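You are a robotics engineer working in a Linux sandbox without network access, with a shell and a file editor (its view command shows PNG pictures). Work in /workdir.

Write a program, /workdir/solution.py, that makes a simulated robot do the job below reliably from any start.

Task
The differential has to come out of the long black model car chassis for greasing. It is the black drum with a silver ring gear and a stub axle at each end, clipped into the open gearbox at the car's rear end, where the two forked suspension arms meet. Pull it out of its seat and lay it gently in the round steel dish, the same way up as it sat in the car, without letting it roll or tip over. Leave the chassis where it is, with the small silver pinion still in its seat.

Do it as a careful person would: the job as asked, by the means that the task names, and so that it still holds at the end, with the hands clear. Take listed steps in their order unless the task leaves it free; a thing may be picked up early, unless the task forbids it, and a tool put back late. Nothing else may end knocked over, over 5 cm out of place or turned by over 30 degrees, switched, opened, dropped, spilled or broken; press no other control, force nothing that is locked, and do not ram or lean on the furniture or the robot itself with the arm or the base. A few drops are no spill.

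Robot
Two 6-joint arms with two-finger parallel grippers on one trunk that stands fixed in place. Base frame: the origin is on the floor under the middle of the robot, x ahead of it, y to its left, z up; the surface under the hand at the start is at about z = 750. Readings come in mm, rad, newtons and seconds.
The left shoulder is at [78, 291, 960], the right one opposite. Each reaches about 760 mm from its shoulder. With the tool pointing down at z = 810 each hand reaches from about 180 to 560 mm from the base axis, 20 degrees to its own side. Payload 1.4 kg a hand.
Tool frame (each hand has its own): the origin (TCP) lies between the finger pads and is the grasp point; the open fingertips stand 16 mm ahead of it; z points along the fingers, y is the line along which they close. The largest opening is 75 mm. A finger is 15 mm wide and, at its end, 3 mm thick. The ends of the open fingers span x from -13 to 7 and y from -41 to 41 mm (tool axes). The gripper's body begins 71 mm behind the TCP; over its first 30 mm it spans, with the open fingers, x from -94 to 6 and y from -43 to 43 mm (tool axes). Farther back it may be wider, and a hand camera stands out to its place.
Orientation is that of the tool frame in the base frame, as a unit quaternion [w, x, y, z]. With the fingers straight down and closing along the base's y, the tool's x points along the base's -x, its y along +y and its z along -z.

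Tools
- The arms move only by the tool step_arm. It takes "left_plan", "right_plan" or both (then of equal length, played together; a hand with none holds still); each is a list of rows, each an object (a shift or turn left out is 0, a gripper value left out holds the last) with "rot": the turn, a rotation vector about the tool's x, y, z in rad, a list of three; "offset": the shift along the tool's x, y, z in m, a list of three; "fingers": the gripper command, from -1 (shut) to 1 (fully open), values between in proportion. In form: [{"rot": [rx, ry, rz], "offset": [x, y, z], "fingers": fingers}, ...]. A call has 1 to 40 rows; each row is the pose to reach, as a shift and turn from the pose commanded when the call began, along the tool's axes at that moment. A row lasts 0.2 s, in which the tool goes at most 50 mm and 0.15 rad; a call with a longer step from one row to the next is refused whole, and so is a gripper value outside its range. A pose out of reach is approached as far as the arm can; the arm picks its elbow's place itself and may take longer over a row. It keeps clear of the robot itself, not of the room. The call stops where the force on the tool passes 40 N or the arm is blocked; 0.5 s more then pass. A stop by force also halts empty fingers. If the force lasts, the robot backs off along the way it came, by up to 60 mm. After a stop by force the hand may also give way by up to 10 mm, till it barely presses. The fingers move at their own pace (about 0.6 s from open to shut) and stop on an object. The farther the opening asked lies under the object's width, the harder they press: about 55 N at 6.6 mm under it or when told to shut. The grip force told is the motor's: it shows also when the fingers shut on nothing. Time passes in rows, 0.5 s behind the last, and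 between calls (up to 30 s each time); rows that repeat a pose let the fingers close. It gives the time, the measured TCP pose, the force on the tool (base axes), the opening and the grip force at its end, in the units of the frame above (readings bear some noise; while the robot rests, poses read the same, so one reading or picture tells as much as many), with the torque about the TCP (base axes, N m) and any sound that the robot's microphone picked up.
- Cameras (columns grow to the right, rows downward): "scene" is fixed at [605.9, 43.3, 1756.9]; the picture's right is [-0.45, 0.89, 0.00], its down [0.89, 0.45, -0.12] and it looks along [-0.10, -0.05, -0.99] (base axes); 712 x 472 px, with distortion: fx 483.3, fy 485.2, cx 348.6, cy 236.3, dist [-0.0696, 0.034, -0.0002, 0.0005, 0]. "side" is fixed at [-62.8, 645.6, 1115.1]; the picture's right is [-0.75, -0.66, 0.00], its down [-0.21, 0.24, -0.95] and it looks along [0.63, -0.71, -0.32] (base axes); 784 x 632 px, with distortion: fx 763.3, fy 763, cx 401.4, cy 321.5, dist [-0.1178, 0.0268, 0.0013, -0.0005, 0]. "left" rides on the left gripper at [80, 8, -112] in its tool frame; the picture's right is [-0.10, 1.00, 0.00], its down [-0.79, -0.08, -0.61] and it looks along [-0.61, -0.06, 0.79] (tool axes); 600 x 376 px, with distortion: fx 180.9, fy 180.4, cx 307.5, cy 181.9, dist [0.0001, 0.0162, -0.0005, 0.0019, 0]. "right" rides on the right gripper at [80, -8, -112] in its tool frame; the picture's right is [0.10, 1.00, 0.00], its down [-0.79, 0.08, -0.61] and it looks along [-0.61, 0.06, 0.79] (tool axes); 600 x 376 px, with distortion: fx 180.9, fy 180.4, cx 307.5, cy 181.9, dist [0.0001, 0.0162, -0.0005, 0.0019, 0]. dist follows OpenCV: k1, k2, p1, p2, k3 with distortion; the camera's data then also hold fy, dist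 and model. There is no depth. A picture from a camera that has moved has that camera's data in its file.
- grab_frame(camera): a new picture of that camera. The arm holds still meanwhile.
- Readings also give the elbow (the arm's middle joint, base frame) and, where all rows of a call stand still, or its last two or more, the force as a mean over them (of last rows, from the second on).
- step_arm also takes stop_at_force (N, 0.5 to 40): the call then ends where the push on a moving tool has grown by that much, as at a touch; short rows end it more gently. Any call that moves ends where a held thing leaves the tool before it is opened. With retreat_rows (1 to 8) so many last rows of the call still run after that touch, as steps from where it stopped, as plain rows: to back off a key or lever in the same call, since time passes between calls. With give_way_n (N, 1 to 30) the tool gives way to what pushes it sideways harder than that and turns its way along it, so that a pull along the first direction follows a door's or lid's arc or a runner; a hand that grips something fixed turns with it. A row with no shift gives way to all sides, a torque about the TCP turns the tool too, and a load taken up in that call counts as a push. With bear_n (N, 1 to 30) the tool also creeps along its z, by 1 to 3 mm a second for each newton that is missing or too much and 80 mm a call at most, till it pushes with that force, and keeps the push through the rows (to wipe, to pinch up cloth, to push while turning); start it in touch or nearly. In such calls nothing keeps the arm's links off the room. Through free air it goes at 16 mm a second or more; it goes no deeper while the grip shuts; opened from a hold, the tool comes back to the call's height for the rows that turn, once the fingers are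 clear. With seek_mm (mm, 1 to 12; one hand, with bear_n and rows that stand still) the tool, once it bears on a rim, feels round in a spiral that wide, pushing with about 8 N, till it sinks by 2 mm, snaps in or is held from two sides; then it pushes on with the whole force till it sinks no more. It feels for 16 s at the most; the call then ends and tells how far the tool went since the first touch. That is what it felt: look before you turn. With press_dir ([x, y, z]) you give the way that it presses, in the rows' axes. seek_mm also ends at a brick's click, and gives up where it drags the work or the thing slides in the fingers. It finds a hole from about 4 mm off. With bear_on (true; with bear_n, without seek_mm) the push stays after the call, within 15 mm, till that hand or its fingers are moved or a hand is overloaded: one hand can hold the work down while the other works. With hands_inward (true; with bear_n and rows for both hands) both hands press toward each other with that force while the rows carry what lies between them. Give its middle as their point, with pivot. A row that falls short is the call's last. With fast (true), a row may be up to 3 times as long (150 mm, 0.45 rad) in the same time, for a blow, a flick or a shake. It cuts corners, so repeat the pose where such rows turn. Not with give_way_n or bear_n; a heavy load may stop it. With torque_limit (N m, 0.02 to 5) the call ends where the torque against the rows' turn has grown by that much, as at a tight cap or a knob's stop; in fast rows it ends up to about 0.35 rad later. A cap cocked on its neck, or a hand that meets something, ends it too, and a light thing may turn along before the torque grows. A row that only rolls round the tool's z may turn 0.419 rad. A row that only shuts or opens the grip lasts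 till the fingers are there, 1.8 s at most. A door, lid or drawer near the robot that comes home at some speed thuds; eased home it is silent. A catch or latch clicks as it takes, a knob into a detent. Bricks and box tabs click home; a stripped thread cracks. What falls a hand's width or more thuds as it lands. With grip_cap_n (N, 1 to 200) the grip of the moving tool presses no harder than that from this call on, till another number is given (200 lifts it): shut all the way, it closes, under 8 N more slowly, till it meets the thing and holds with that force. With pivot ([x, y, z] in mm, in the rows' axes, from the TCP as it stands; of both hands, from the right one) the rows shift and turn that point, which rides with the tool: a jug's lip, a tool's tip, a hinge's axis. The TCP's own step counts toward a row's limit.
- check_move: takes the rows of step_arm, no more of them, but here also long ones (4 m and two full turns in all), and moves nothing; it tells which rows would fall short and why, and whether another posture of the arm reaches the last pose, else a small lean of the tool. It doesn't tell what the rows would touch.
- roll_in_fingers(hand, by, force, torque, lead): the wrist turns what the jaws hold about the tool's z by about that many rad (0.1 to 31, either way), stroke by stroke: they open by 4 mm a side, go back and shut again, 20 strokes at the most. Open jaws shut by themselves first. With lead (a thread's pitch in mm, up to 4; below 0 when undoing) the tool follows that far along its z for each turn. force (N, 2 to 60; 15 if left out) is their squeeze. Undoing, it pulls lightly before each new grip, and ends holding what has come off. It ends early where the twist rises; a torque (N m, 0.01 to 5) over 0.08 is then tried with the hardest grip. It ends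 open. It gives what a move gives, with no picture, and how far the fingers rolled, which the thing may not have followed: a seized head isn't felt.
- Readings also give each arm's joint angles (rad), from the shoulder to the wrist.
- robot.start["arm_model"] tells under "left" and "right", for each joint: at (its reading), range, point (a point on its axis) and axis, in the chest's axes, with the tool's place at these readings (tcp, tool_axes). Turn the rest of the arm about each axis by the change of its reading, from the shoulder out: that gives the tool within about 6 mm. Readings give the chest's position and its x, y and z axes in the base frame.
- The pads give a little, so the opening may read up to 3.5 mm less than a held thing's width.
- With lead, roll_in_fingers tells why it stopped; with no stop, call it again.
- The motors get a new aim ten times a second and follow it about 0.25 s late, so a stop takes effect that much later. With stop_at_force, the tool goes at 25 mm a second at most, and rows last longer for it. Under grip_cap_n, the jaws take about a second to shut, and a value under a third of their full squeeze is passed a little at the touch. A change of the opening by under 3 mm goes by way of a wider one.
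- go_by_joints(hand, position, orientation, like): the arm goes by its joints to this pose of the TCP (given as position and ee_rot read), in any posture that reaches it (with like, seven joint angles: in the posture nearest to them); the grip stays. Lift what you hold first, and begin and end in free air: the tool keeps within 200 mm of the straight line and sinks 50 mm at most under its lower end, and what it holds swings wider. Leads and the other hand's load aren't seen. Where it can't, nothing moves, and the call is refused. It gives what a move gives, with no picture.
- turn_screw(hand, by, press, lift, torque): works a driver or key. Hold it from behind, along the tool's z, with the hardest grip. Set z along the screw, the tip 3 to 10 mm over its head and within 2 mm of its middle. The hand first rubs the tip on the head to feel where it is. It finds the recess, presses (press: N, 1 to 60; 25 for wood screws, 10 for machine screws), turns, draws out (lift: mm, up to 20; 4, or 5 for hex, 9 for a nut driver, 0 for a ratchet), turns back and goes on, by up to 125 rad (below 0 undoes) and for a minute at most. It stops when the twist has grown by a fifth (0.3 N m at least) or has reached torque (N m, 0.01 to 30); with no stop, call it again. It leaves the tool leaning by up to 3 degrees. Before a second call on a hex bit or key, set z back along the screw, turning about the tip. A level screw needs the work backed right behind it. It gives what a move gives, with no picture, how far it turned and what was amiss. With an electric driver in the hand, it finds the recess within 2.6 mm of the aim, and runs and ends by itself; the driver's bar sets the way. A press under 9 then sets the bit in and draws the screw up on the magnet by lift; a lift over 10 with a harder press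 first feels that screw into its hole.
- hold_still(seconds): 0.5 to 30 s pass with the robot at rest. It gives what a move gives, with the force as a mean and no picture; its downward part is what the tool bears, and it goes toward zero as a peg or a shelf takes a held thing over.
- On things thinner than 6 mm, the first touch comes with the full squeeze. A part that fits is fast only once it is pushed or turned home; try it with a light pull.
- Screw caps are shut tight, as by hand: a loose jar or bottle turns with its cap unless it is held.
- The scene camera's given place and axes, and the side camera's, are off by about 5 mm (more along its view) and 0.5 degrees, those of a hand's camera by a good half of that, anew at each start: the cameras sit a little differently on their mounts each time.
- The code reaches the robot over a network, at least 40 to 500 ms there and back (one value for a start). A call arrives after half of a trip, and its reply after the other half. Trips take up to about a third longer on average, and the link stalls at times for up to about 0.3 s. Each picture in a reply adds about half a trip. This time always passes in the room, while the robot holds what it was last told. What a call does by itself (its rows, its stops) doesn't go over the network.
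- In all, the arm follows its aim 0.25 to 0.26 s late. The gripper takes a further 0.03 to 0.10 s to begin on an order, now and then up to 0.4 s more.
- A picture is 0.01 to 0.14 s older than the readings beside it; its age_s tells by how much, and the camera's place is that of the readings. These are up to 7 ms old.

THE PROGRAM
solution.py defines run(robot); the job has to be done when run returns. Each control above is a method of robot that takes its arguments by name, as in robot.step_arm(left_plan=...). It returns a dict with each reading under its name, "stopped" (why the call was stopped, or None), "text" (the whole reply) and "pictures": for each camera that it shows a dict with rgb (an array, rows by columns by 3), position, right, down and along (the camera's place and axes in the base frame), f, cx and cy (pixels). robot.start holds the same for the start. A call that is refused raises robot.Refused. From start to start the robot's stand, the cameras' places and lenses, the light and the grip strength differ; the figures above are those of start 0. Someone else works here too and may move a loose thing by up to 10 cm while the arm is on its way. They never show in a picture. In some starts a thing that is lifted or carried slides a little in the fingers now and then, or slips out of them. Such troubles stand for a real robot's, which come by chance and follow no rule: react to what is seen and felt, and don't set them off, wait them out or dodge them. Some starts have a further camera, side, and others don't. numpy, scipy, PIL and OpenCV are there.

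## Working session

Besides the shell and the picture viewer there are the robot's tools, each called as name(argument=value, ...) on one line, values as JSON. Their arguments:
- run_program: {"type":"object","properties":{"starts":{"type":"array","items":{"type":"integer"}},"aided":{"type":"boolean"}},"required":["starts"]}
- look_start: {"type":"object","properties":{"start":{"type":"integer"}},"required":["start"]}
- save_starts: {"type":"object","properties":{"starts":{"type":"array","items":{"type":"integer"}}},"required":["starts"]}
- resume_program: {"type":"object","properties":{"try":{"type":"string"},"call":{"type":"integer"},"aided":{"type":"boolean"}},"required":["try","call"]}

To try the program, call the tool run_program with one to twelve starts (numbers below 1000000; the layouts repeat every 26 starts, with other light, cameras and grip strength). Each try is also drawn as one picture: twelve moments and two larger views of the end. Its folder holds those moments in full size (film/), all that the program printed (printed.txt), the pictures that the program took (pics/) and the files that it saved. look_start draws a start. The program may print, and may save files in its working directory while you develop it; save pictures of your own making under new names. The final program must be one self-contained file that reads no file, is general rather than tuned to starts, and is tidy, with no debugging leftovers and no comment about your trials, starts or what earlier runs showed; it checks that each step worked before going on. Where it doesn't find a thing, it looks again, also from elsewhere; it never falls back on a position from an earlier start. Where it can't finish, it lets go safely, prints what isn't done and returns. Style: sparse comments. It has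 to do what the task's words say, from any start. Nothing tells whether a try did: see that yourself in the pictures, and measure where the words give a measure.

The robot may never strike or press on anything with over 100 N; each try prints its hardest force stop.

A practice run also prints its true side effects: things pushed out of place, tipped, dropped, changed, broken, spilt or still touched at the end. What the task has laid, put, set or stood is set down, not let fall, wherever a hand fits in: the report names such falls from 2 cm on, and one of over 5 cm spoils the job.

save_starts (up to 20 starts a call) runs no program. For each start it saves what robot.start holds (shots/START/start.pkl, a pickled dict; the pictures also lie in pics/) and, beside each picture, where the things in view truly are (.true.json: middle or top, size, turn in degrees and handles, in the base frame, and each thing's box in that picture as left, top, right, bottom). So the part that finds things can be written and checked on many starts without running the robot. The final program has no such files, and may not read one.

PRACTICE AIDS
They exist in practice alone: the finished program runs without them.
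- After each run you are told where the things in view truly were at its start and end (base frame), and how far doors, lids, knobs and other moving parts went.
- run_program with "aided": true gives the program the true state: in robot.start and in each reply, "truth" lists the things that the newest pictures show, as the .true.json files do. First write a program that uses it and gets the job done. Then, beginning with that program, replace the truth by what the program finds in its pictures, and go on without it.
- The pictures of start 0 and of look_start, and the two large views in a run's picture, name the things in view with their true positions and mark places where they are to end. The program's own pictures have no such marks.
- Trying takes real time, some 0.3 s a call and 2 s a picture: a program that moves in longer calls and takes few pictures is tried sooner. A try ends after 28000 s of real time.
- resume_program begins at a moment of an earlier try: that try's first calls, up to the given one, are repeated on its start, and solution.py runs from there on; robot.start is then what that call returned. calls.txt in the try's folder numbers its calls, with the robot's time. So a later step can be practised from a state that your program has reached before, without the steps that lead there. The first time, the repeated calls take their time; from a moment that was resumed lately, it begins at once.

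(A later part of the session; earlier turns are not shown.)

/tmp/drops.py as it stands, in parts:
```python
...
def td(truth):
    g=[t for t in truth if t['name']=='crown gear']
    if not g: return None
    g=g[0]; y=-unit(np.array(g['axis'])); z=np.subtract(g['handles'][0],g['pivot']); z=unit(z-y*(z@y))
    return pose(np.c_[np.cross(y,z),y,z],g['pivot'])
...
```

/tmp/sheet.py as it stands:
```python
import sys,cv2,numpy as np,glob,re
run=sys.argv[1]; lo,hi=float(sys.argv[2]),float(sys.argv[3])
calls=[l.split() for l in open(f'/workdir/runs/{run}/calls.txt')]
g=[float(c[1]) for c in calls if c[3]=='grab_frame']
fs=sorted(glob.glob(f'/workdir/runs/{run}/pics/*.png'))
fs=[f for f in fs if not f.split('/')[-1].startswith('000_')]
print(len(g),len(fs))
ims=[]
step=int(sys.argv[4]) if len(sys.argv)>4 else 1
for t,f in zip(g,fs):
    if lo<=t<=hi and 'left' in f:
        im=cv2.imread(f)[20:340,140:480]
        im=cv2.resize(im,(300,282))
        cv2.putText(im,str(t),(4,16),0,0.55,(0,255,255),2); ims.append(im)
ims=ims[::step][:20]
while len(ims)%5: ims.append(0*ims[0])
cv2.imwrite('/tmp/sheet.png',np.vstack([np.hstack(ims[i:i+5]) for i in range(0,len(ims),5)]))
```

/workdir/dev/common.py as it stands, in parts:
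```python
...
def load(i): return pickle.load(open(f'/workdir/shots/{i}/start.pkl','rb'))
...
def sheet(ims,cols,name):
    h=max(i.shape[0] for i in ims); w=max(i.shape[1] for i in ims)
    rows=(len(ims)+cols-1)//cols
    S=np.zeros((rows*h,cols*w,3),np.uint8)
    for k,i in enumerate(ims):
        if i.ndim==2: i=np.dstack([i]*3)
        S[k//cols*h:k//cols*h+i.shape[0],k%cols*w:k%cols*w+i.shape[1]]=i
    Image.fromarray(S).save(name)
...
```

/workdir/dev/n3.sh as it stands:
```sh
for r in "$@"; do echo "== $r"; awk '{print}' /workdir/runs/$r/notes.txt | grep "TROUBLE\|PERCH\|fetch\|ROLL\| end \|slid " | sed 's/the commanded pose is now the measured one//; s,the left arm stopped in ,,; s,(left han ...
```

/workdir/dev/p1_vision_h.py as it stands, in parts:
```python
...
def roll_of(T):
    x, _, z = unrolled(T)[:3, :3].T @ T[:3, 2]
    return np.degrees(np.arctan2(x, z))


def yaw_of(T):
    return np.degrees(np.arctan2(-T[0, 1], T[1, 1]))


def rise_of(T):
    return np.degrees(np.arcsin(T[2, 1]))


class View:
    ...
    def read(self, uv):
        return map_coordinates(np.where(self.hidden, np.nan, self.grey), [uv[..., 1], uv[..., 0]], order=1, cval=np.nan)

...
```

run_program(starts=[141,142,143,144,146,148,149,156], aided=true)

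```text
start 141: the program ran to its end; ended at 115 s after 77 calls; force stops 0; side effects: none; picture: runs/055_start141/film.png
truly, at the start (base frame, mm): model car chassis middle [642.0, 20.0, 766.0], turned -90.0 degrees; steel parts dish middle [330.0, 200.0, 760.0], turned -90.0 degrees; steel washer middle [348.0, 222.0, 755.0], turned -90.0 degrees; steel washer middle [327.0, 226.0, 755.0], turned -50.0 degrees; right suspension arm middle [452.0, -29.0, 779.0], turned to -0.0 degrees (shut 0.0, open 22.0); left suspension arm middle [453.0, 67.0, 777.0], turned to -0.0 degrees (shut 0.0, open 22.0); differential middle [456.0, 22.0, 782.0], turned -90.0 degrees; crown gear middle [456.0, 25.0, 782.0], turned to -0.0 degrees (shut 0.0, open 360.0); pinion shaft middle [481.0, 21.0, 782.0], turned to -0.0 degrees (shut 0.0, open 360.0); pinion in its bearings middle [482.0, 21.0, 782.0], turned -90.0 degrees; small screwdriver middle [536.0, 364.0, 758.0], turned 7.0 degrees; drive shaft middle [528.0, -340.0, 753.0], turned -94.0 degrees; 3 mm silver hex key middle [512.0, 409.0, 751.0], turned -10.0 degrees; drive shaft middle [550.0, -340.0, 753.0], turned -84.0 degrees; hub carrier middle [468.0, -414.0, 766.0], turned -70.0 degrees; 2 mm black hex key middle [600.0, 125.0, 751.0], turned -102.0 degrees
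truly, at the end (base frame, mm): model car chassis middle [641.0, 21.0, 766.0], turned -90.0 degrees; steel parts dish middle [330.0, 200.0, 760.0], turned -90.0 degrees; steel washer middle [327.0, 226.0, 755.0], turned -50.0 degrees; crown gear middle [334.0, 202.0, 769.0], turned to -0.4 degrees (shut 0.0, open 360.0); steel washer middle [348.0, 222.0, 755.0], turned -90.0 degrees; differential middle [334.0, 199.0, 768.0], turned -91.0 degrees; small screwdriver middle [536.0, 364.0, 758.0], turned 7.0 degrees; 3 mm silver hex key middle [512.0, 409.0, 751.0], turned -10.0 degrees; right suspension arm middle [451.0, -27.0, 779.0], turned to -0.0 degrees (shut 0.0, open 22.0); left suspension arm middle [452.0, 69.0, 777.0], turned to -0.0 degrees (shut 0.0, open 22.0); hub carrier middle [468.0, -414.0, 766.0], turned -70.0 degrees; pinion shaft middle [481.0, 22.0, 782.0], turned to 4.2 degrees (shut 0.0, open 360.0); pinion in its bearings middle [482.0, 22.0, 782.0], turned -90.0 degrees; drive shaft middle [528.0, -340.0, 753.0], turned -94.0 degrees; white cap middle [610.0, 311.0, 758.0], turned 39.0 degrees; drive shaft middle [550.0, -340.0, 753.0], turned -84.0 degrees
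truly, parts that move: right suspension arm turns from 0 (shut) to 22 (open) degrees: -0 at the start, -0 to -0 on the way, -0 at the end; left suspension arm turns from 0 (shut) to 22 (open) degrees: -0 at the start, -0 to -0 on the way, -0 at the end; crown gear turns from 0 (shut) to 360 (open) degrees: -0 at the start, -0.4 to -0 on the way, -0.4 at the end; pinion shaft turns from 0 (shut) to 360 (open) degrees: -0 at the start, -0.4 to 4.2 on the way, 4.2 at the end; parts scale tare button slides from 0 (shut) to 2 (open) mm: -0 at the start, -0 to -0 on the way, -0 at the end
The differential lies in the dish.

start 142: the program ran to its end; ended at 368 s after 276 calls; force stops 0; side effects: none; picture: runs/055_start142/film.png
truly, at the start (base frame, mm): model car chassis middle [592.0, 20.0, 766.0], turned -90.0 degrees; steel parts dish middle [280.0, 200.0, 760.0], turned -90.0 degrees; right suspension arm middle [402.0, -29.0, 779.0], turned to -0.0 degrees (shut 0.0, open 22.0); differential middle [406.0, 22.0, 782.0], turned -90.0 degrees; crown gear middle [406.0, 25.0, 782.0], turned to -0.0 degrees (shut 0.0, open 360.0); left suspension arm middle [403.0, 67.0, 777.0], turned to -0.0 degrees (shut 0.0, open 22.0); steel washer middle [277.0, 226.0, 755.0], turned -50.0 degrees; pinion shaft middle [431.0, 21.0, 782.0], turned to -0.0 degrees (shut 0.0, open 360.0); steel washer middle [298.0, 222.0, 755.0], turned -90.0 degrees; pinion in its bearings middle [432.0, 21.0, 782.0], turned -90.0 degrees; 2 mm black hex key middle [550.0, 125.0, 751.0], turned -102.0 degrees; drive shaft middle [478.0, -340.0, 753.0], turned -94.0 degrees; small screwdriver middle [486.0, 364.0, 758.0], turned 7.0 degrees; drive shaft middle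 [500.0, -340.0, 753.0], turned -84.0 degrees; hub carrier middle [418.0, -414.0, 766.0], turned -70.0 degrees
truly, at the end (base frame, mm): model car chassis middle [592.0, 20.0, 766.0], turned -90.0 degrees; steel parts dish middle [279.0, 196.0, 760.0], turned -92.0 degrees; steel washer middle [277.0, 223.0, 755.0], turned -52.0 degrees; steel washer middle [298.0, 219.0, 755.0], turned -92.0 degrees; crown gear middle [285.0, 195.0, 769.0], turned to 0.9 degrees (shut 0.0, open 360.0); differential middle [283.0, 193.0, 768.0], turned -148.0 degrees; small screwdriver middle [486.0, 364.0, 758.0], turned 7.0 degrees; 3 mm silver hex key middle [462.0, 409.0, 751.0], turned -10.0 degrees; right suspension arm middle [402.0, -28.0, 779.0], turned to -0.0 degrees (shut 0.0, open 22.0); drive shaft middle [478.0, -340.0, 753.0], turned -94.0 degrees; hub carrier middle [418.0, -414.0, 766.0], turned -70.0 degrees; pinion shaft middle [431.0, 21.0, 782.0], turned to -0.5 degrees (shut 0.0, open 360.0); pinion in its bearings middle [432.0, 21.0, 782.0], turned -90.0 degrees; drive shaft middle [500.0, -340.0, 753.0], turned -84.0 degrees; white cap middle [560.0, 311.0, 758.0], turned 39.0 degrees; art brush middle [515.0, 480.0, 755.0], turned 2.0 degrees
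truly, parts that move: right suspension arm turns from 0 (shut) to 22 (open) degrees: -0 at the start, -0 to -0 on the way, -0 at the end; crown gear turns from 0 (shut) to 360 (open) degrees: -0 at the start, -0.1 to 1.3 on the way, 0.9 at the end; left suspension arm turns from 0 (shut) to 22 (open) degrees: -0 at the start, -0 to -0 on the way, -0 at the end; pinion shaft turns from 0 (shut) to 360 (open) degrees: -0 at the start, -0.5 to -0 on the way, -0.5 at the end; parts scale tare button slides from 0 (shut) to 2 (open) mm: -0 at the start, -0 to -0 on the way, -0 at the end
Trying again, as the left arm forced drop.
Trying again, as the left arm stopped in row 10 (left hand): the held thing left the tool.
Trying again, as the left arm stopped in row 7 (left hand): the held thing left the tool.
The differential lies in the dish.

start 143: the program ran to its end; ended at 615 s after 496 calls; force stops 0; side effects: differential tipped; parts dish was pushed out of place; picture: runs/055_start143/film.png
truly, at the start (base frame, mm): model car chassis middle [642.0, 20.0, 766.0], turned -90.0 degrees; steel parts dish middle [330.0, 200.0, 760.0], turned -90.0 degrees; steel washer middle [327.0, 226.0, 755.0], turned -50.0 degrees; steel washer middle [348.0, 222.0, 755.0], turned -90.0 degrees; left suspension arm middle [453.0, 67.0, 777.0], turned to -0.0 degrees (shut 0.0, open 22.0); right suspension arm middle [452.0, -29.0, 779.0], turned to -0.0 degrees (shut 0.0, open 22.0); crown gear middle [456.0, 25.0, 782.0], turned to -0.0 degrees (shut 0.0, open 360.0); differential middle [456.0, 22.0, 782.0], turned -90.0 degrees; pinion shaft middle [481.0, 21.0, 782.0], turned to -0.0 degrees (shut 0.0, open 360.0); pinion in its bearings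 middle [482.0, 21.0, 782.0], turned -90.0 degrees; small screwdriver middle [536.0, 364.0, 758.0], turned 7.0 degrees; wheel nut middle [465.0, -415.0, 780.0], turned -70.0 degrees; drive shaft middle [528.0, -340.0, 753.0], turned -94.0 degrees; hub carrier middle [468.0, -414.0, 766.0], turned -70.0 degrees; drive shaft middle [550.0, -340.0, 753.0], turned -84.0 degrees; 3 mm silver hex key middle [512.0, 409.0, 751.0], turned -10.0 degrees
truly, at the end (base frame, mm): model car chassis middle [641.0, 21.0, 766.0], turned -90.0 degrees; steel parts dish middle [355.0, 153.0, 760.0], turned -91.0 degrees; steel washer middle [349.0, 187.0, 755.0], turned -51.0 degrees; steel washer middle [370.0, 184.0, 755.0], turned -89.0 degrees; crown gear middle [358.0, 156.0, 769.0], turned to 56.2 degrees (shut 0.0, open 360.0); differential middle [358.0, 153.0, 768.0], turned -89.0 degrees; small screwdriver middle [536.0, 364.0, 758.0], turned 7.0 degrees; 3 mm silver hex key middle [512.0, 409.0, 751.0], turned -10.0 degrees; right suspension arm middle [451.0, -28.0, 779.0], turned to -0.0 degrees (shut 0.0, open 22.0); wheel nut middle [465.0, -415.0, 780.0], turned -70.0 degrees; hub carrier middle [468.0, -414.0, 766.0], turned -70.0 degrees; drive shaft middle [528.0, -340.0, 753.0], turned -94.0 degrees; pinion shaft middle [481.0, 22.0, 782.0], turned to 10.8 degrees (shut 0.0, open 360.0); pinion in its bearings middle [481.0, 22.0, 782.0], turned -90.0 degrees; left suspension arm middle [452.0, 68.0, 777.0], turned to -0.0 degrees (shut 0.0, open 22.0); drive shaft middle [550.0, -340.0, 753.0], turned -84.0 degrees
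truly, parts that move: left suspension arm turns from 0 (shut) to 22 (open) degrees: -0 at the start, -0 to -0 on the way, -0 at the end; right suspension arm turns from 0 (shut) to 22 (open) degrees: -0 at the start, -0 to -0 on the way, -0 at the end; crown gear turns from 0 (shut) to 360 (open) degrees: -0 at the start, -2.9 to 56.2 on the way, 56.2 at the end; pinion shaft turns from 0 (shut) to 360 (open) degrees: -0 at the start, -0 to 10.8 on the way, 10.8 at the end; parts scale tare button slides from 0 (shut) to 2 (open) mm: -0 at the start, -0 to -0 on the way, -0 at the end
Trying again, as the left arm forced drop.
Trying again, as the left arm stopped in row 5 (left hand): the held thing left the tool.
Trying again, as the left arm stopped in row 5 (left hand): the held thing left the tool.
Trying again, as the left arm stopped in row 1 (left hand): the held thing left the tool.
Trying again, as the differential is not where it was laid.
The differential lies in the dish.

start 144: the program ran to its end; ended at 111 s after 74 calls; force stops 0; side effects: none; picture: runs/055_start144/film.png
truly, at the start (base frame, mm): model car chassis middle [592.0, 20.0, 766.0], turned -90.0 degrees; steel parts dish middle [280.0, 200.0, 760.0], turned -90.0 degrees; steel washer middle [298.0, 222.0, 755.0], turned -90.0 degrees; right suspension arm middle [402.0, -28.0, 779.0], turned to -0.0 degrees (shut 0.0, open 22.0); steel washer middle [277.0, 226.0, 755.0], turned -50.0 degrees; left suspension arm middle [403.0, 67.0, 777.0], turned to -0.0 degrees (shut 0.0, open 22.0); differential middle [406.0, 22.0, 782.0], turned -90.0 degrees; crown gear middle [406.0, 25.0, 782.0], turned to -0.0 degrees (shut 0.0, open 360.0); pinion shaft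 middle [431.0, 21.0, 782.0], turned to -0.0 degrees (shut 0.0, open 360.0); pinion in its bearings middle [432.0, 21.0, 782.0], turned -90.0 degrees; small screwdriver middle [485.0, 364.0, 758.0], turned 7.0 degrees; 2 mm black hex key middle [550.0, 125.0, 751.0], turned -102.0 degrees; white cap middle [560.0, 311.0, 758.0], turned 39.0 degrees; 3 mm silver hex key middle [462.0, 409.0, 751.0], turned -10.0 degrees; thread lock tube middle [579.0, 288.0, 756.0], turned 39.0 degrees; cocktail stick middle [623.0, 292.0, 751.0], turned -18.0 degrees
truly, at the end (base frame, mm): model car chassis middle [592.0, 20.0, 766.0], turned -90.0 degrees; steel parts dish middle [280.0, 200.0, 760.0], turned -90.0 degrees; steel washer middle [277.0, 226.0, 755.0], turned -50.0 degrees; steel washer middle [298.0, 222.0, 755.0], turned -90.0 degrees; crown gear middle [287.0, 201.0, 769.0], turned to 3.6 degrees (shut 0.0, open 360.0); differential middle [284.0, 199.0, 768.0], turned -157.0 degrees; small screwdriver middle [485.0, 364.0, 758.0], turned 7.0 degrees; 3 mm silver hex key middle [462.0, 409.0, 751.0], turned -10.0 degrees; right suspension arm middle [402.0, -29.0, 779.0], turned to -0.0 degrees (shut 0.0, open 22.0); drive shaft middle [478.0, -340.0, 753.0], turned -94.0 degrees; hub carrier middle [418.0, -414.0, 766.0], turned -70.0 degrees; pinion shaft middle [431.0, 21.0, 782.0], turned to 0.2 degrees (shut 0.0, open 360.0); pinion in its bearings middle [432.0, 21.0, 782.0], turned -90.0 degrees; white cap middle [560.0, 311.0, 758.0], turned 39.0 degrees; drive shaft middle [500.0, -340.0, 753.0], turned -84.0 degrees; left suspension arm middle [403.0, 67.0, 777.0], turned to -0.0 degrees (shut 0.0, open 22.0)
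truly, parts that move: right suspension arm turns from 0 (shut) to 22 (open) degrees: -0 at the start, -0 to -0 on the way, -0 at the end; left suspension arm turns from 0 (shut) to 22 (open) degrees: -0 at the start, -0 to -0 on the way, -0 at the end; crown gear turns from 0 (shut) to 360 (open) degrees: -0 at the start, -0.1 to 3.6 on the way, 3.6 at the end; pinion shaft turns from 0 (shut) to 360 (open) degrees: -0 at the start, -0 to 0.3 on the way, 0.2 at the end
The differential lies in the dish.

start 146: the program ran to its end; ended at 836 s after 721 calls; force stops 0; side effects: none; picture: runs/055_start146/film.png
truly, at the start (base frame, mm): model car chassis middle [592.0, 20.0, 766.0], turned -90.0 degrees; steel parts dish middle [280.0, 200.0, 760.0], turned -90.0 degrees; right suspension arm middle [402.0, -29.0, 779.0], turned to -0.0 degrees (shut 0.0, open 22.0); left suspension arm middle [403.0, 67.0, 777.0], turned to -0.0 degrees (shut 0.0, open 22.0); steel washer middle [298.0, 222.0, 755.0], turned -90.0 degrees; differential middle [406.0, 22.0, 782.0], turned -90.0 degrees; crown gear middle [406.0, 25.0, 782.0], turned to -0.0 degrees (shut 0.0, open 360.0); steel washer middle [277.0, 226.0, 755.0], turned -50.0 degrees; pinion shaft middle [431.0, 21.0, 782.0], turned to -0.0 degrees (shut 0.0, open 360.0); pinion in its bearings middle [432.0, 21.0, 782.0], turned -90.0 degrees; 2 mm black hex key middle [550.0, 125.0, 751.0], turned -102.0 degrees; small screwdriver middle [486.0, 364.0, 758.0], turned 7.0 degrees; drive shaft middle [478.0, -340.0, 753.0], turned -94.0 degrees; drive shaft middle [500.0, -340.0, 753.0], turned -84.0 degrees; white cap middle [560.0, 311.0, 758.0], turned 39.0 degrees; 3 mm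 silver hex key middle [462.0, 409.0, 751.0], turned -10.0 degrees
truly, at the end (base frame, mm): model car chassis middle [592.0, 21.0, 766.0], turned -90.0 degrees; steel parts dish middle [261.0, 162.0, 760.0], turned -94.0 degrees; steel washer middle [263.0, 195.0, 755.0], turned -53.0 degrees; steel washer middle [276.0, 192.0, 755.0], turned -78.0 degrees; crown gear middle [263.0, 165.0, 769.0], turned to -5.0 degrees (shut 0.0, open 360.0); small screwdriver middle [486.0, 364.0, 758.0], turned 7.0 degrees; differential middle [263.0, 162.0, 768.0], turned -92.0 degrees; 3 mm silver hex key middle [462.0, 409.0, 751.0], turned -10.0 degrees; right suspension arm middle [402.0, -27.0, 779.0], turned to -0.0 degrees (shut 0.0, open 22.0); drive shaft middle [478.0, -340.0, 753.0], turned -94.0 degrees; hub carrier middle [418.0, -414.0, 766.0], turned -70.0 degrees; pinion shaft middle [432.0, 22.0, 782.0], turned to 4.1 degrees (shut 0.0, open 360.0); pinion in its bearings middle [433.0, 22.0, 782.0], turned -90.0 degrees; white cap middle [560.0, 311.0, 758.0], turned 39.0 degrees; drive shaft middle [500.0, -340.0, 753.0], turned -84.0 degrees; art brush middle [515.0, 480.0, 755.0], turned 2.0 degrees
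truly, parts that move: right suspension arm turns from 0 (shut) to 22 (open) degrees: -0 at the start, -0 to -0 on the way, -0 at the end; left suspension arm turns from 0 (shut) to 22 (open) degrees: -0 at the start, -0 to -0 on the way, -0 at the end; crown gear turns from 0 (shut) to 360 (open) degrees: -0 at the start, -7.5 to 7.3 on the way, -5 at the end; pinion shaft turns from 0 (shut) to 360 (open) degrees: -0 at the start, -0.1 to 4.1 on the way, 4.1 at the end; parts scale tare button slides from 0 (shut) to 2 (open) mm: -0 at the start, -0 to -0 on the way, -0 at the end
Trying again, as the left arm forced drop.
Trying again, as the left arm stopped in row 3 (left hand): the held thing left the tool.
Trying again, as the left arm stopped in row 7 (left hand): the held thing left the tool.
Trying again, as the left arm stopped in row 15 (left hand): the held thing left the tool.
Trying again, as the left arm stopped in row 10 (left hand): the held thing left the tool.
Trying again, as the left arm stopped in row 1 (left hand): the held thing left the tool.
Trying again, as the left arm stopped in row 1 (left hand): the held thing left the tool.
Trying again, as the fingers have missed their hold.
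Trying again, as the fingers have missed their hold.
Trying again, as the left arm stopped in row 1 (left hand): the held thing left the tool.
The differential lies in the dish.

start 148: the program ran to its end; ended at 204 s after 157 calls; force stops 0; side effects: none; picture: runs/055_start148/film.png
truly, at the start (base frame, mm): model car chassis middle [592.0, 20.0, 766.0], turned -90.0 degrees; steel parts dish middle [280.0, 200.0, 760.0], turned -90.0 degrees; left suspension arm middle [403.0, 67.0, 777.0], turned to -0.0 degrees (shut 0.0, open 22.0); steel washer middle [298.0, 222.0, 755.0], turned -90.0 degrees; steel washer middle [277.0, 226.0, 755.0], turned -50.0 degrees; crown gear middle [406.0, 25.0, 782.0], turned to -0.0 degrees (shut 0.0, open 360.0); differential middle [406.0, 22.0, 782.0], turned -90.0 degrees; pinion shaft middle [431.0, 21.0, 782.0], turned to -0.0 degrees (shut 0.0, open 360.0); pinion in its bearings middle [432.0, 21.0, 782.0], turned -90.0 degrees; right suspension arm middle [402.0, -29.0, 779.0], turned to -0.0 degrees (shut 0.0, open 22.0); 2 mm black hex key middle [550.0, 125.0, 751.0], turned -102.0 degrees; small screwdriver middle [486.0, 364.0, 758.0], turned 7.0 degrees; drive shaft middle [478.0, -340.0, 753.0], turned -94.0 degrees; wheel nut middle [415.0, -415.0, 780.0], turned -70.0 degrees; drive shaft middle [500.0, -340.0, 753.0], turned -84.0 degrees; hub carrier middle [418.0, -414.0, 766.0], turned -70.0 degrees
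truly, at the end (base frame, mm): model car chassis middle [592.0, 20.0, 766.0], turned -90.0 degrees; steel parts dish middle [280.0, 198.0, 760.0], turned -90.0 degrees; steel washer middle [277.0, 224.0, 755.0], turned -50.0 degrees; steel washer middle [298.0, 220.0, 755.0], turned -90.0 degrees; crown gear middle [287.0, 198.0, 769.0], turned to -1.5 degrees (shut 0.0, open 360.0); differential middle [284.0, 196.0, 768.0], turned -149.0 degrees; small screwdriver middle [486.0, 364.0, 758.0], turned 7.0 degrees; 3 mm silver hex key middle [462.0, 409.0, 751.0], turned -10.0 degrees; right suspension arm middle [402.0, -28.0, 779.0], turned to -0.0 degrees (shut 0.0, open 22.0); wheel nut middle [415.0, -415.0, 780.0], turned -70.0 degrees; drive shaft middle [478.0, -340.0, 753.0], turned -94.0 degrees; hub carrier middle [418.0, -414.0, 766.0], turned -70.0 degrees; pinion shaft middle [431.0, 21.0, 782.0], turned to -0.5 degrees (shut 0.0, open 360.0); pinion in its bearings middle [432.0, 21.0, 782.0], turned -90.0 degrees; drive shaft middle [500.0, -340.0, 753.0], turned -84.0 degrees; white cap middle [560.0, 311.0, 758.0], turned 39.0 degrees
truly, parts that move: left suspension arm turns from 0 (shut) to 22 (open) degrees: -0 at the start, -0 to -0 on the way, -0 at the end; crown gear turns from 0 (shut) to 360 (open) degrees: -0 at the start, -1.5 to 1.2 on the way, -1.5 at the end; pinion shaft turns from 0 (shut) to 360 (open) degrees: -0 at the start, -0.5 to 0.1 on the way, -0.5 at the end; right suspension arm turns from 0 (shut) to 22 (open) degrees: -0 at the start, -0 to -0 on the way, -0 at the end; parts scale tare button slides from 0 (shut) to 2 (open) mm: -0 at the start, -0 to -0 on the way, -0 at the end
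Trying again, as the left arm forced drop.
The differential lies in the dish.

start 149: the program ran to its end; ended at 405 s after 304 calls; force stops 0; side effects: differential tipped; picture: runs/055_start149/film.png
truly, at the start (base frame, mm): model car chassis middle [642.0, 20.0, 766.0], turned -90.0 degrees; steel parts dish middle [330.0, 200.0, 760.0], turned -90.0 degrees; steel washer middle [348.0, 222.0, 755.0], turned -90.0 degrees; steel washer middle [327.0, 226.0, 755.0], turned -50.0 degrees; left suspension arm middle [453.0, 67.0, 777.0], turned to -0.0 degrees (shut 0.0, open 22.0); right suspension arm middle [452.0, -29.0, 779.0], turned to -0.0 degrees (shut 0.0, open 22.0); crown gear middle [456.0, 25.0, 782.0], turned to -0.0 degrees (shut 0.0, open 360.0); differential middle [456.0, 22.0, 782.0], turned -90.0 degrees; pinion shaft middle [481.0, 21.0, 782.0], turned to -0.0 degrees (shut 0.0, open 360.0); pinion in its bearings middle [482.0, 21.0, 782.0], turned -90.0 degrees; small screwdriver middle [536.0, 364.0, 758.0], turned 7.0 degrees; 2 mm black hex key middle [600.0, 125.0, 751.0], turned -102.0 degrees; drive shaft middle [528.0, -340.0, 753.0], turned -94.0 degrees; drive shaft middle [550.0, -340.0, 753.0], turned -84.0 degrees; wheel nut middle [465.0, -415.0, 780.0], turned -70.0 degrees; 3 mm silver hex key middle [512.0, 409.0, 751.0], turned -10.0 degrees
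truly, at the end (base frame, mm): model car chassis middle [641.0, 20.0, 766.0], turned -90.0 degrees; steel parts dish middle [330.0, 201.0, 760.0], turned -90.0 degrees; steel washer middle [327.0, 226.0, 755.0], turned -50.0 degrees; crown gear middle [332.0, 203.0, 769.0], turned to 13.5 degrees (shut 0.0, open 360.0); steel washer middle [348.0, 222.0, 755.0], turned -90.0 degrees; differential middle [332.0, 200.0, 768.0], turned -91.0 degrees; small screwdriver middle [536.0, 364.0, 758.0], turned 7.0 degrees; 3 mm silver hex key middle [512.0, 409.0, 751.0], turned -10.0 degrees; right suspension arm middle [451.0, -29.0, 779.0], turned to -0.0 degrees (shut 0.0, open 22.0); wheel nut middle [465.0, -415.0, 780.0], turned -70.0 degrees; pinion shaft middle [481.0, 21.0, 782.0], turned to 4.0 degrees (shut 0.0, open 360.0); pinion in its bearings middle [482.0, 21.0, 782.0], turned -90.0 degrees; hub carrier middle [468.0, -414.0, 766.0], turned -70.0 degrees; left suspension arm middle [452.0, 67.0, 777.0], turned to -0.0 degrees (shut 0.0, open 22.0); drive shaft middle [528.0, -340.0, 753.0], turned -94.0 degrees; drive shaft middle [550.0, -340.0, 753.0], turned -84.0 degrees
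truly, parts that move: left suspension arm turns from 0 (shut) to 22 (open) degrees: -0 at the start, -0 to -0 on the way, -0 at the end; right suspension arm turns from 0 (shut) to 22 (open) degrees: -0 at the start, -0 to -0 on the way, -0 at the end; crown gear turns from 0 (shut) to 360 (open) degrees: -0 at the start, -0 to 13.5 on the way, 13.5 at the end; pinion shaft turns from 0 (shut) to 360 (open) degrees: -0 at the start, -0 to 4 on the way, 4 at the end; parts scale tare button slides from 0 (shut) to 2 (open) mm: -0 at the start, -0 to -0 on the way, -0 at the end
Trying again, as the left arm forced drop.
Trying again, as the fingers have missed their hold.
Trying again, as the left arm stopped in row 4 (left hand): the held thing left the tool.
The differential lies in the dish.

start 156: the program ran to its end; ended at 601 s after 499 calls; force stops 0; side effects: none; picture: runs/055_start156/film.png
truly, at the start (base frame, mm): model car chassis middle [642.0, 70.0, 766.0], turned -90.0 degrees; steel parts dish middle [330.0, 250.0, 760.0], turned -90.0 degrees; steel washer middle [348.0, 272.0, 755.0], turned -90.0 degrees; steel washer middle [327.0, 276.0, 755.0], turned -50.0 degrees; left suspension arm middle [453.0, 117.0, 777.0], turned to -0.0 degrees (shut 0.0, open 22.0); crown gear middle [456.0, 75.0, 782.0], turned to -0.0 degrees (shut 0.0, open 360.0); differential middle [456.0, 72.0, 782.0], turned -90.0 degrees; right suspension arm middle [452.0, 21.0, 779.0], turned to -0.0 degrees (shut 0.0, open 22.0); pinion shaft middle [481.0, 71.0, 782.0], turned to -0.0 degrees (shut 0.0, open 360.0); pinion in its bearings middle [482.0, 71.0, 782.0], turned -90.0 degrees; small screwdriver middle [536.0, 414.0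, 758.0], turned 7.0 degrees; 2 mm black hex key middle [600.0, 175.0, 751.0], turned -102.0 degrees; wheel nut middle [465.0, -365.0, 780.0], turned -70.0 degrees; drive shaft middle [528.0, -290.0, 753.0], turned -94.0 degrees; hub carrier middle [468.0, -364.0, 766.0], turned -70.0 degrees; drive shaft middle [550.0, -290.0, 753.0], turned -84.0 degrees
truly, at the end (base frame, mm): model car chassis middle [642.0, 69.0, 766.0], turned -90.0 degrees; steel parts dish middle [347.0, 234.0, 760.0], turned -99.0 degrees; steel washer middle [346.0, 261.0, 755.0], turned -60.0 degrees; crown gear middle [351.0, 237.0, 769.0], turned to -2.8 degrees (shut 0.0, open 360.0); differential middle [351.0, 234.0, 768.0], turned -90.0 degrees; steel washer middle [365.0, 255.0, 755.0], turned -98.0 degrees; small screwdriver middle [536.0, 414.0, 758.0], turned 7.0 degrees; wheel nut middle [465.0, -365.0, 780.0], turned -70.0 degrees; 3 mm silver hex key middle [512.0, 459.0, 751.0], turned -10.0 degrees; hub carrier middle [468.0, -364.0, 766.0], turned -70.0 degrees; left suspension arm middle [452.0, 116.0, 777.0], turned to -0.0 degrees (shut 0.0, open 22.0); drive shaft middle [528.0, -290.0, 753.0], turned -94.0 degrees; right suspension arm middle [451.0, 21.0, 779.0], turned to -0.0 degrees (shut 0.0, open 22.0); hub carrier middle [467.0, -412.0, 766.0], turned -120.0 degrees; drive shaft middle [550.0, -290.0, 753.0], turned -84.0 degrees; pinion shaft middle [481.0, 70.0, 782.0], turned to -0.0 degrees (shut 0.0, open 360.0)
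truly, parts that move: left suspension arm turns from 0 (shut) to 22 (open) degrees: -0 at the start, -0 to -0 on the way, -0 at the end; crown gear turns from 0 (shut) to 360 (open) degrees: -0 at the start, -3.1 to 4.2 on the way, -2.8 at the end; right suspension arm turns from 0 (shut) to 22 (open) degrees: -0 at the start, -0 to -0 on the way, -0 at the end; pinion shaft turns from 0 (shut) to 360 (open) degrees: -0 at the start, -0.1 to -0 on the way, -0 at the end
Trying again, as the left arm forced drop.
Trying again, as the left arm stopped in row 5 (left hand): the held thing left the tool.
Trying again, as the left arm stopped in row 6 (left hand): the held thing left the tool.
Trying again, as the left arm stopped in row 1 (left hand): the held thing left the tool.
Trying again, as the left arm stopped in row 4 (left hand): the held thing left the tool.
Trying again, as the left arm stopped in row 8 (left hand): the held thing left the tool.
Trying again, as the left arm stopped in row 8 (left hand): the held thing left the tool.
The differential lies in the dish.
```

```bash
cd /workdir; bash dev/n3.sh $(ls runs | grep ^055)
```

```text
== 055_start141
114.3 end ((0.0), np.True_) [334 199 768] y -1 ri 16 roll 0
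== 055_start142
73.9 !the left arm forced drop [288 171 772] y -47 ri -8 roll 0
91.6 fetch 0 [-3, 10, 5, 6, 6] [  6. -27.   8.] 
154.6 ROLL 22.48 True [380 303 764] y -2 ri 16 roll 19
178.2 !row 10 slip [356 267 764] y -24 ri 16 roll 36
192.6 fetch 0 [17, 16, 15, 14, 14] [ 77.  68. -12.] 
258.1 ROLL 22.44 True [375 320 764] y 5 ri 16 roll 17
277.5 !row 7 slip [368 303 764] y 2 ri 16 roll 18
305.3 ROLL 24.17 True [368 303 764] y 2 ri 16 roll 18
367.8 end ((0.0), np.True_) [283 193 768] y -57 ri 16 roll 0
== 055_start143
65.1 !the left arm forced drop [360 185 775] y 45 ri -31 roll 90
79.9 fetch 0 [-2, 16, 7, 14, 11] [ 28. -13.   8.] 
95.3 !row 5 slip [365 175 775] y 18 ri -32 roll 82
109.7 fetch 0 [-3, 16, 9, 14, 12] [ 24. -20.  10.] 
130.5 !row 5 slip [368 165 775] y 12 ri -31 roll 72
145.8 fetch 0 [-3, 16, 9, 14, 12] [ 21. -22.  10.] 
167.6 !row 1 slip [364 137 775] y -28 ri -32 roll 52
212.9 fetch 0 [-3, 15, 9, 14, 10] [  9. -28.  10.] 
272.9 !the differential is not where it was laid [394 335 764] y 95 ri 16 roll 53
285.4 fetch 0 [17, 16, 15, 14, 14] [ 37. 179.  -9.] 
347.3 ROLL -53.52 False [379 318 764] y 2 ri 16 roll 51
399.3 ROLL -37.67 False [376 321 764] y 0 ri 16 roll 108
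454.8 ROLL -36.56 False [369 319 764] y 12 ri 16 roll 110
512.0 ROLL -27.41 False [377 319 764] y -2 ri 16 roll 143
567.6 ROLL 3.86 True [381 321 764] y -2 ri 16 roll -179
615.1 end ((0.0), np.True_) [358 153 768] y 1 ri 16 roll 179
== 055_start144
110.6 end ((0.0), np.True_) [284 199 768] y -67 ri 16 roll -1
== 055_start146
64.4 !the left arm forced drop [286 110 764] y -36 ri 16 roll 0
80.2 fetch 0 [17, 8, 15, 14, 12] [  5. -89.  -5.] 
100.5 !row 3 slip [312  58 764] y -28 ri 17 roll -177
112.2 fetch 0 [11, 11, 15, 14, 13] [  35. -149.    2.] 
130.0 !row 7 slip [320  52 764] y -47 ri 17 roll -88
142.4 fetch 0 [7, 5, 12, 14, 2] [  43. -153.    6.] 
173.8 slid [312  57 764] y -44 ri 17 roll -93
222.8 ROLL 123.71 False [373 315 764] y 4 ri 16 roll -108
278.2 ROLL 25.48 True [381 297 764] y 0 ri 16 roll -161
299.1 !row 15 slip [292 219 768] y -56 ri 16 roll -179
313.1 fetch 0 [9, -3, 15, 14, -1] [11. 17.  2.] 
335.4 !row 10 slip [318 256 770] y -52 ri -22 roll 162
346.0 fetch 0 [15, 16, 5, 10, 5] [37. 55.  7.] 
360.0 !row 1 slip [297 257 770] y -39 ri -23 roll 123
371.7 fetch 0 [10, 16, 9, 14, 11] [15. 63. 11.] 
386.9 !row 1 slip [285 246 770] y -34 ri -21 roll 105
398.1 fetch 0 [12, 16, -3, 9, 5] [14. 63.  5.] 
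415.2 !the fingers have missed their hold [284 245 770] y -36 ri -19 roll 109
454.4 fetch 0 [14, 16, 9, 14, 11] [14. 68. 10.] 
472.3 !the fingers have missed their hold [284 242 769] y -42 ri -16 roll 104
512.1 fetch 0 [15, 16, 9, 14, 12] [17. 70. 10.] 
531.2 !row 1 slip [278 223 771] y -17 ri -27 roll 142
542.9 fetch 1 [12, 16, -3, 11, -1] [13. 60.  6.] 
602.4 ROLL -84.08 False [373 308 764] y 15 ri 17 roll 133
648.7 ROLL -176.67 True [371 302 764] y 0 ri 16 roll 179
694.5 ROLL -149.19 False [361 305 764] y 10 ri 16 roll -126
739.8 ROLL -89.28 False [371 303 764] y -1 ri 16 roll -68
786.6 ROLL -31.91 False [371 302 764] y 0 ri 17 roll -19
836.0 end ((4.0), np.True_) [263 162 768] y -1 ri 16 roll 19
== 055_start148
62.6 !the left arm forced drop [302  10 764] y -5 ri 16 roll -3
77.5 fetch 0 [15, 16, 15, 14, 14] [  10. -182.    5.] 
150.4 ROLL 22.89 True [372 302 764] y 1 ri 16 roll 19
203.5 end ((0.0), np.True_) [284 196 768] y -59 ri 16 roll 0
== 055_start149
70.4 !the left arm forced drop [382 130 764] y -13 ri 16 roll 100
85.9 fetch 0 [16, 16, 15, 9, 8] [ 58. -72.  -9.] 
106.1 !the fingers have missed their hold [340  43 764] y 80 ri 16 roll -57
119.6 fetch 0 [17, 16, 15, 14, 11] [  -2. -155.  -14.] 
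188.8 ROLL 101.49 False [373 308 764] y 1 ri 16 roll -69
207.6 !row 4 slip [366 301 764] y 1 ri 16 roll -70
235.7 ROLL 106.42 False [366 301 764] y 1 ri 16 roll -70
292.4 ROLL 66.41 False [385 319 764] y -1 ri 16 roll -128
349.3 ROLL -2.43 True [380 317 764] y 1 ri 16 roll 179
404.5 end ((4.0), np.True_) [332 200 768] y -1 ri 16 roll -179
== 055_start156
64.4 !the left arm forced drop [355 228 775] y 50 ri -32 roll 106
79.1 fetch 0 [12, 16, 9, 14, 12] [ 21. -21.  10.] 
99.6 !row 5 slip [359 225 775] y 60 ri -31 roll 106
116.8 fetch 0 [10, 16, 10, 14, 13] [ 22. -21.  12.] 
134.1 !row 6 slip [368 218 775] y 54 ri -32 roll 107
151.1 fetch 0 [10, 16, 5, 13, 9] [ 24. -22.   7.] 
167.4 !row 1 slip [373 211 775] y 54 ri -32 roll 111
181.7 fetch 1 [9, 16, 6, 13, 10] [ 22. -23.   8.] 
259.6 ROLL 88.53 False [388 352 764] y -17 ri 16 roll 110
277.8 !row 4 slip [379 351 764] y -16 ri 16 roll 110
304.6 ROLL 103.81 False [379 351 764] y -16 ri 16 roll 110
356.6 ROLL 57.2 False [403 348 764] y 0 ri 16 roll 53
410.6 ROLL -2.71 True [400 347 764] y -3 ri 16 roll 1
427.9 !row 8 slip [388 325 764] y 10 ri 17 roll -17
441.0 fetch 0 [17, 16, 10, -4, -4] [37. 69. -5.] 
460.7 slid [399 314 765] y -1 ri 16 roll -23
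505.7 ROLL -43.33 False [391 346 764] y 1 ri 17 roll -19
524.3 !row 8 slip [392 353 764] y -7 ri 16 roll -2
550.3 ROLL -2.3 True [392 353 764] y -7 ri 16 roll -2
600.8 end ((4.0), np.True_) [351 234 768] y 0 ri 16 roll 0
```

```bash
cd /workdir; cat > /tmp/d.py <<'E'
import pickle,sys,numpy as np
exec(open('/tmp/drops.py').read().split('out=[]')[0])
L=pickle.load(open(f'/workdir/runs/{sys.argv[1]}/log.pkl','rb')); lo,hi=map(float,sys.argv[2:4]); t=0
for e in L:
    if e['kind']=='step_arm':
        r=e['reply']; t=r['clock']
        if lo<t<hi:
            T={q['name']:q for q in r.get('truth',[])}; D=td(r.get('truth',[])); d=T.get('steel parts dish')
            rows=list(e['args'].values())[0]
            print(t,len(rows),np.round(np.array(rows[-1]['offset'])*1000).astype(int),np.round(r['left_position']).astype(int),'gap',r['left_finger_gap'],'F',r['left_ft_force'],'|',D is not None and (D[:3,3].round().astype(int).tolist(),round(yaw_of(D)),round(rise_of(D)),round(roll_of(D))),d and d.get('centre',d.get('middle')),(r['stopped'] or '')[:20])
    elif e['kind']=='note' and lo<t<hi and e['a'][0] in('PICK','plan grip','fetch','yaw'): print('   ',*e['a'])
E
python3 /tmp/d.py 055_start143 79 101;  python3 /tmp/d.py 055_start143 155 172; python3 /tmp/d.py 055_start156 90 104; python3 /tmp/sheet.py 055_start143 78 170;  python3 - <<'E'
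import cv2
im=cv2.imread('/tmp/sheet.png'); cv2.imwrite('/tmp/sheet.png',im[:282*2])
E
```

```text
79.9 12 [ 111 -117   23] [363 188 862] gap 74.4 F [-3.5, 2.3, -0.7] | ([360, 185, 775], 45, -32, 90) [330.0, 200.0, 760.0] 
    fetch 0 [-2, 16, 7, 14, 11] [ 28. -13.   8.]
    plan grip [-0.0, -0.0, -44.5, 338.1, 203.6, 778.6]
84.0 8 [24 18 13] [339 207 844] gap 25.9 F [3.6, -1.6, 0.0] | ([360, 185, 775], 45, -32, 90) [330.0, 200.0, 760.0] 
86.0 4 [19 -1 33] [325 217 813] gap 25.9 F [2.6, -0.8, -1.0] | ([360, 185, 775], 45, -32, 90) [330.0, 200.0, 760.0] 
87.8 3 [-8  3 20] [329 215 795] gap 25.9 F [-3.1, -0.2, 1.0] | ([360, 185, 775], 45, -32, 90) [330.0, 200.0, 760.0] 
90.2 6 [-10   1  13] [340 208 784] gap 25.9 F [-1.2, -0.6, 1.5] | ([361, 185, 775], 45, -32, 90) [331.0, 200.0, 760.0] 
92.6 6 [-4 -2 12] [339 208 777] gap 26.3 F [-4.3, 2.5, 6.8] | ([362, 185, 775], 43, -32, 91) [332.0, 199.0, 760.0] 
93.5 2 [ 0  0 -2] [339 207 777] gap 26.3 F [-4.4, 1.7, 5.2] | ([362, 185, 775], 43, -32, 91) [332.0, 199.0, 760.0] 
    PICK [0.5, 0.1, 0.2, 0.8, 1.9, 6.2]
95.3 5 [0 0 0] [338 210 780] gap 0.0 F [0.1, 0.2, 0.4] | ([365, 175, 775], 19, -33, 83) [337.0, 197.0, 760.0] stopped in row 5 (le
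97.1 5 [0 0 0] [340 209 780] gap 41.4 F [1.6, 0.6, 0.7] | ([365, 175, 775], 19, -33, 83) [337.0, 197.0, 760.0] 
99.7 10 [  0   0 -70] [337 210 845] gap 41.4 F [0.4, 0.1, -1.5] | ([365, 175, 775], 19, -33, 83) [337.0, 197.0, 760.0] 
155.8 3 [-9  0 16] [356 210 793] gap 26.6 F [-0.1, 0.0, 0.8] | ([368, 165, 775], 13, -32, 72) [344.0, 189.0, 760.0] 
157.4 2 [-6 -1 -1] [356 204 790] gap 26.6 F [3.3, -0.3, -0.7] | ([368, 165, 775], 13, -32, 72) [344.0, 189.0, 760.0] 
159.3 4 [-8  0  8] [360 196 786] gap 26.6 F [-0.2, 1.6, 1.7] | ([368, 165, 775], 13, -32, 72) [344.0, 189.0, 760.0] 
161.8 3 [ 0 -2  6] [358 193 780] gap 25.9 F [0.9, -0.1, 1.7] | ([368, 159, 775], 3, -32, 74) [346.0, 184.0, 760.0] 
164.2 6 [-8  3 10] [363 190 776] gap 26.3 F [-3.0, 4.3, 5.0] | ([367, 157, 775], -1, -32, 72) [346.0, 184.0, 760.0] 
165.6 4 [-5 -1  5] [363 188 775] gap 26.6 F [-3.6, 3.8, 8.7] | ([367, 155, 775], -3, -32, 72) [347.0, 183.0, 760.0] 
166.6 2 [ 0  0 -2] [364 188 775] gap 26.6 F [-2.6, 3.8, 6.6] | ([367, 155, 775], -3, -32, 72) [347.0, 182.0, 760.0] 
    PICK [0.8, -0.2, -0.2, 1.3, 0.8, 3.8]
167.6 5 [0 0 0] [363 187 772] gap 0.0 F [-1.2, -0.3, 0.1] | ([364, 137, 775], -28, -33, 52) [353.0, 170.0, 760.0] stopped in row 1 (le
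169.4 5 [0 0 0] [363 187 772] gap 42.2 F [-2.0, 1.5, 0.5] | ([364, 137, 775], -28, -33, 52) [353.0, 170.0, 760.0] 
91.7 4 [-4 -2  9] [333 245 787] gap 26.4 F [-1.4, 0.4, 1.1] | ([355, 228, 775], 50, -32, 109) [330.0, 250.0, 760.0] 
94.0 6 [-5 -1 13] [332 243 779] gap 26.0 F [-4.6, 2.9, 5.7] | ([356, 227, 775], 50, -32, 109) [330.0, 249.0, 760.0] 
95.4 4 [-5  0  5] [333 243 778] gap 26.2 F [-3.5, 2.9, 8.9] | ([356, 227, 775], 50, -32, 113) [330.0, 249.0, 760.0] 
96.4 2 [ 0  0 -2] [333 243 778] gap 26.2 F [-3.7, 2.3, 8.3] | ([356, 226, 775], 50, -32, 110) [330.0, 249.0, 760.0] 
    PICK [1.2, -0.1, 0.2, 0.3, 2.0, 4.8]
98.1 5 [0 0 0] [333 243 779] gap 24.1 F [-0.8, 1.3, 8.0] | ([357, 226, 775], 50, -32, 109) [331.0, 249.0, 760.0] 
    yaw 0 0.0
99.6 6 [ -1   0 -28] [329 243 786] gap 0.0 F [0.5, 0.5, -0.6] | ([359, 225, 775], 60, -32, 107) [332.0, 246.0, 760.0] stopped in row 5 (le
101.4 5 [0 0 0] [329 243 785] gap 42.1 F [-1.5, 0.3, 0.9] | ([359, 225, 775], 60, -32, 107) [332.0, 246.0, 760.0] 
103.9 10 [  0  -1 -70] [326 244 850] gap 42.1 F [0.2, 1.4, -2.0] | ([359, 225, 775], 60, -32, 107) [332.0, 246.0, 760.0] 
145 145
```

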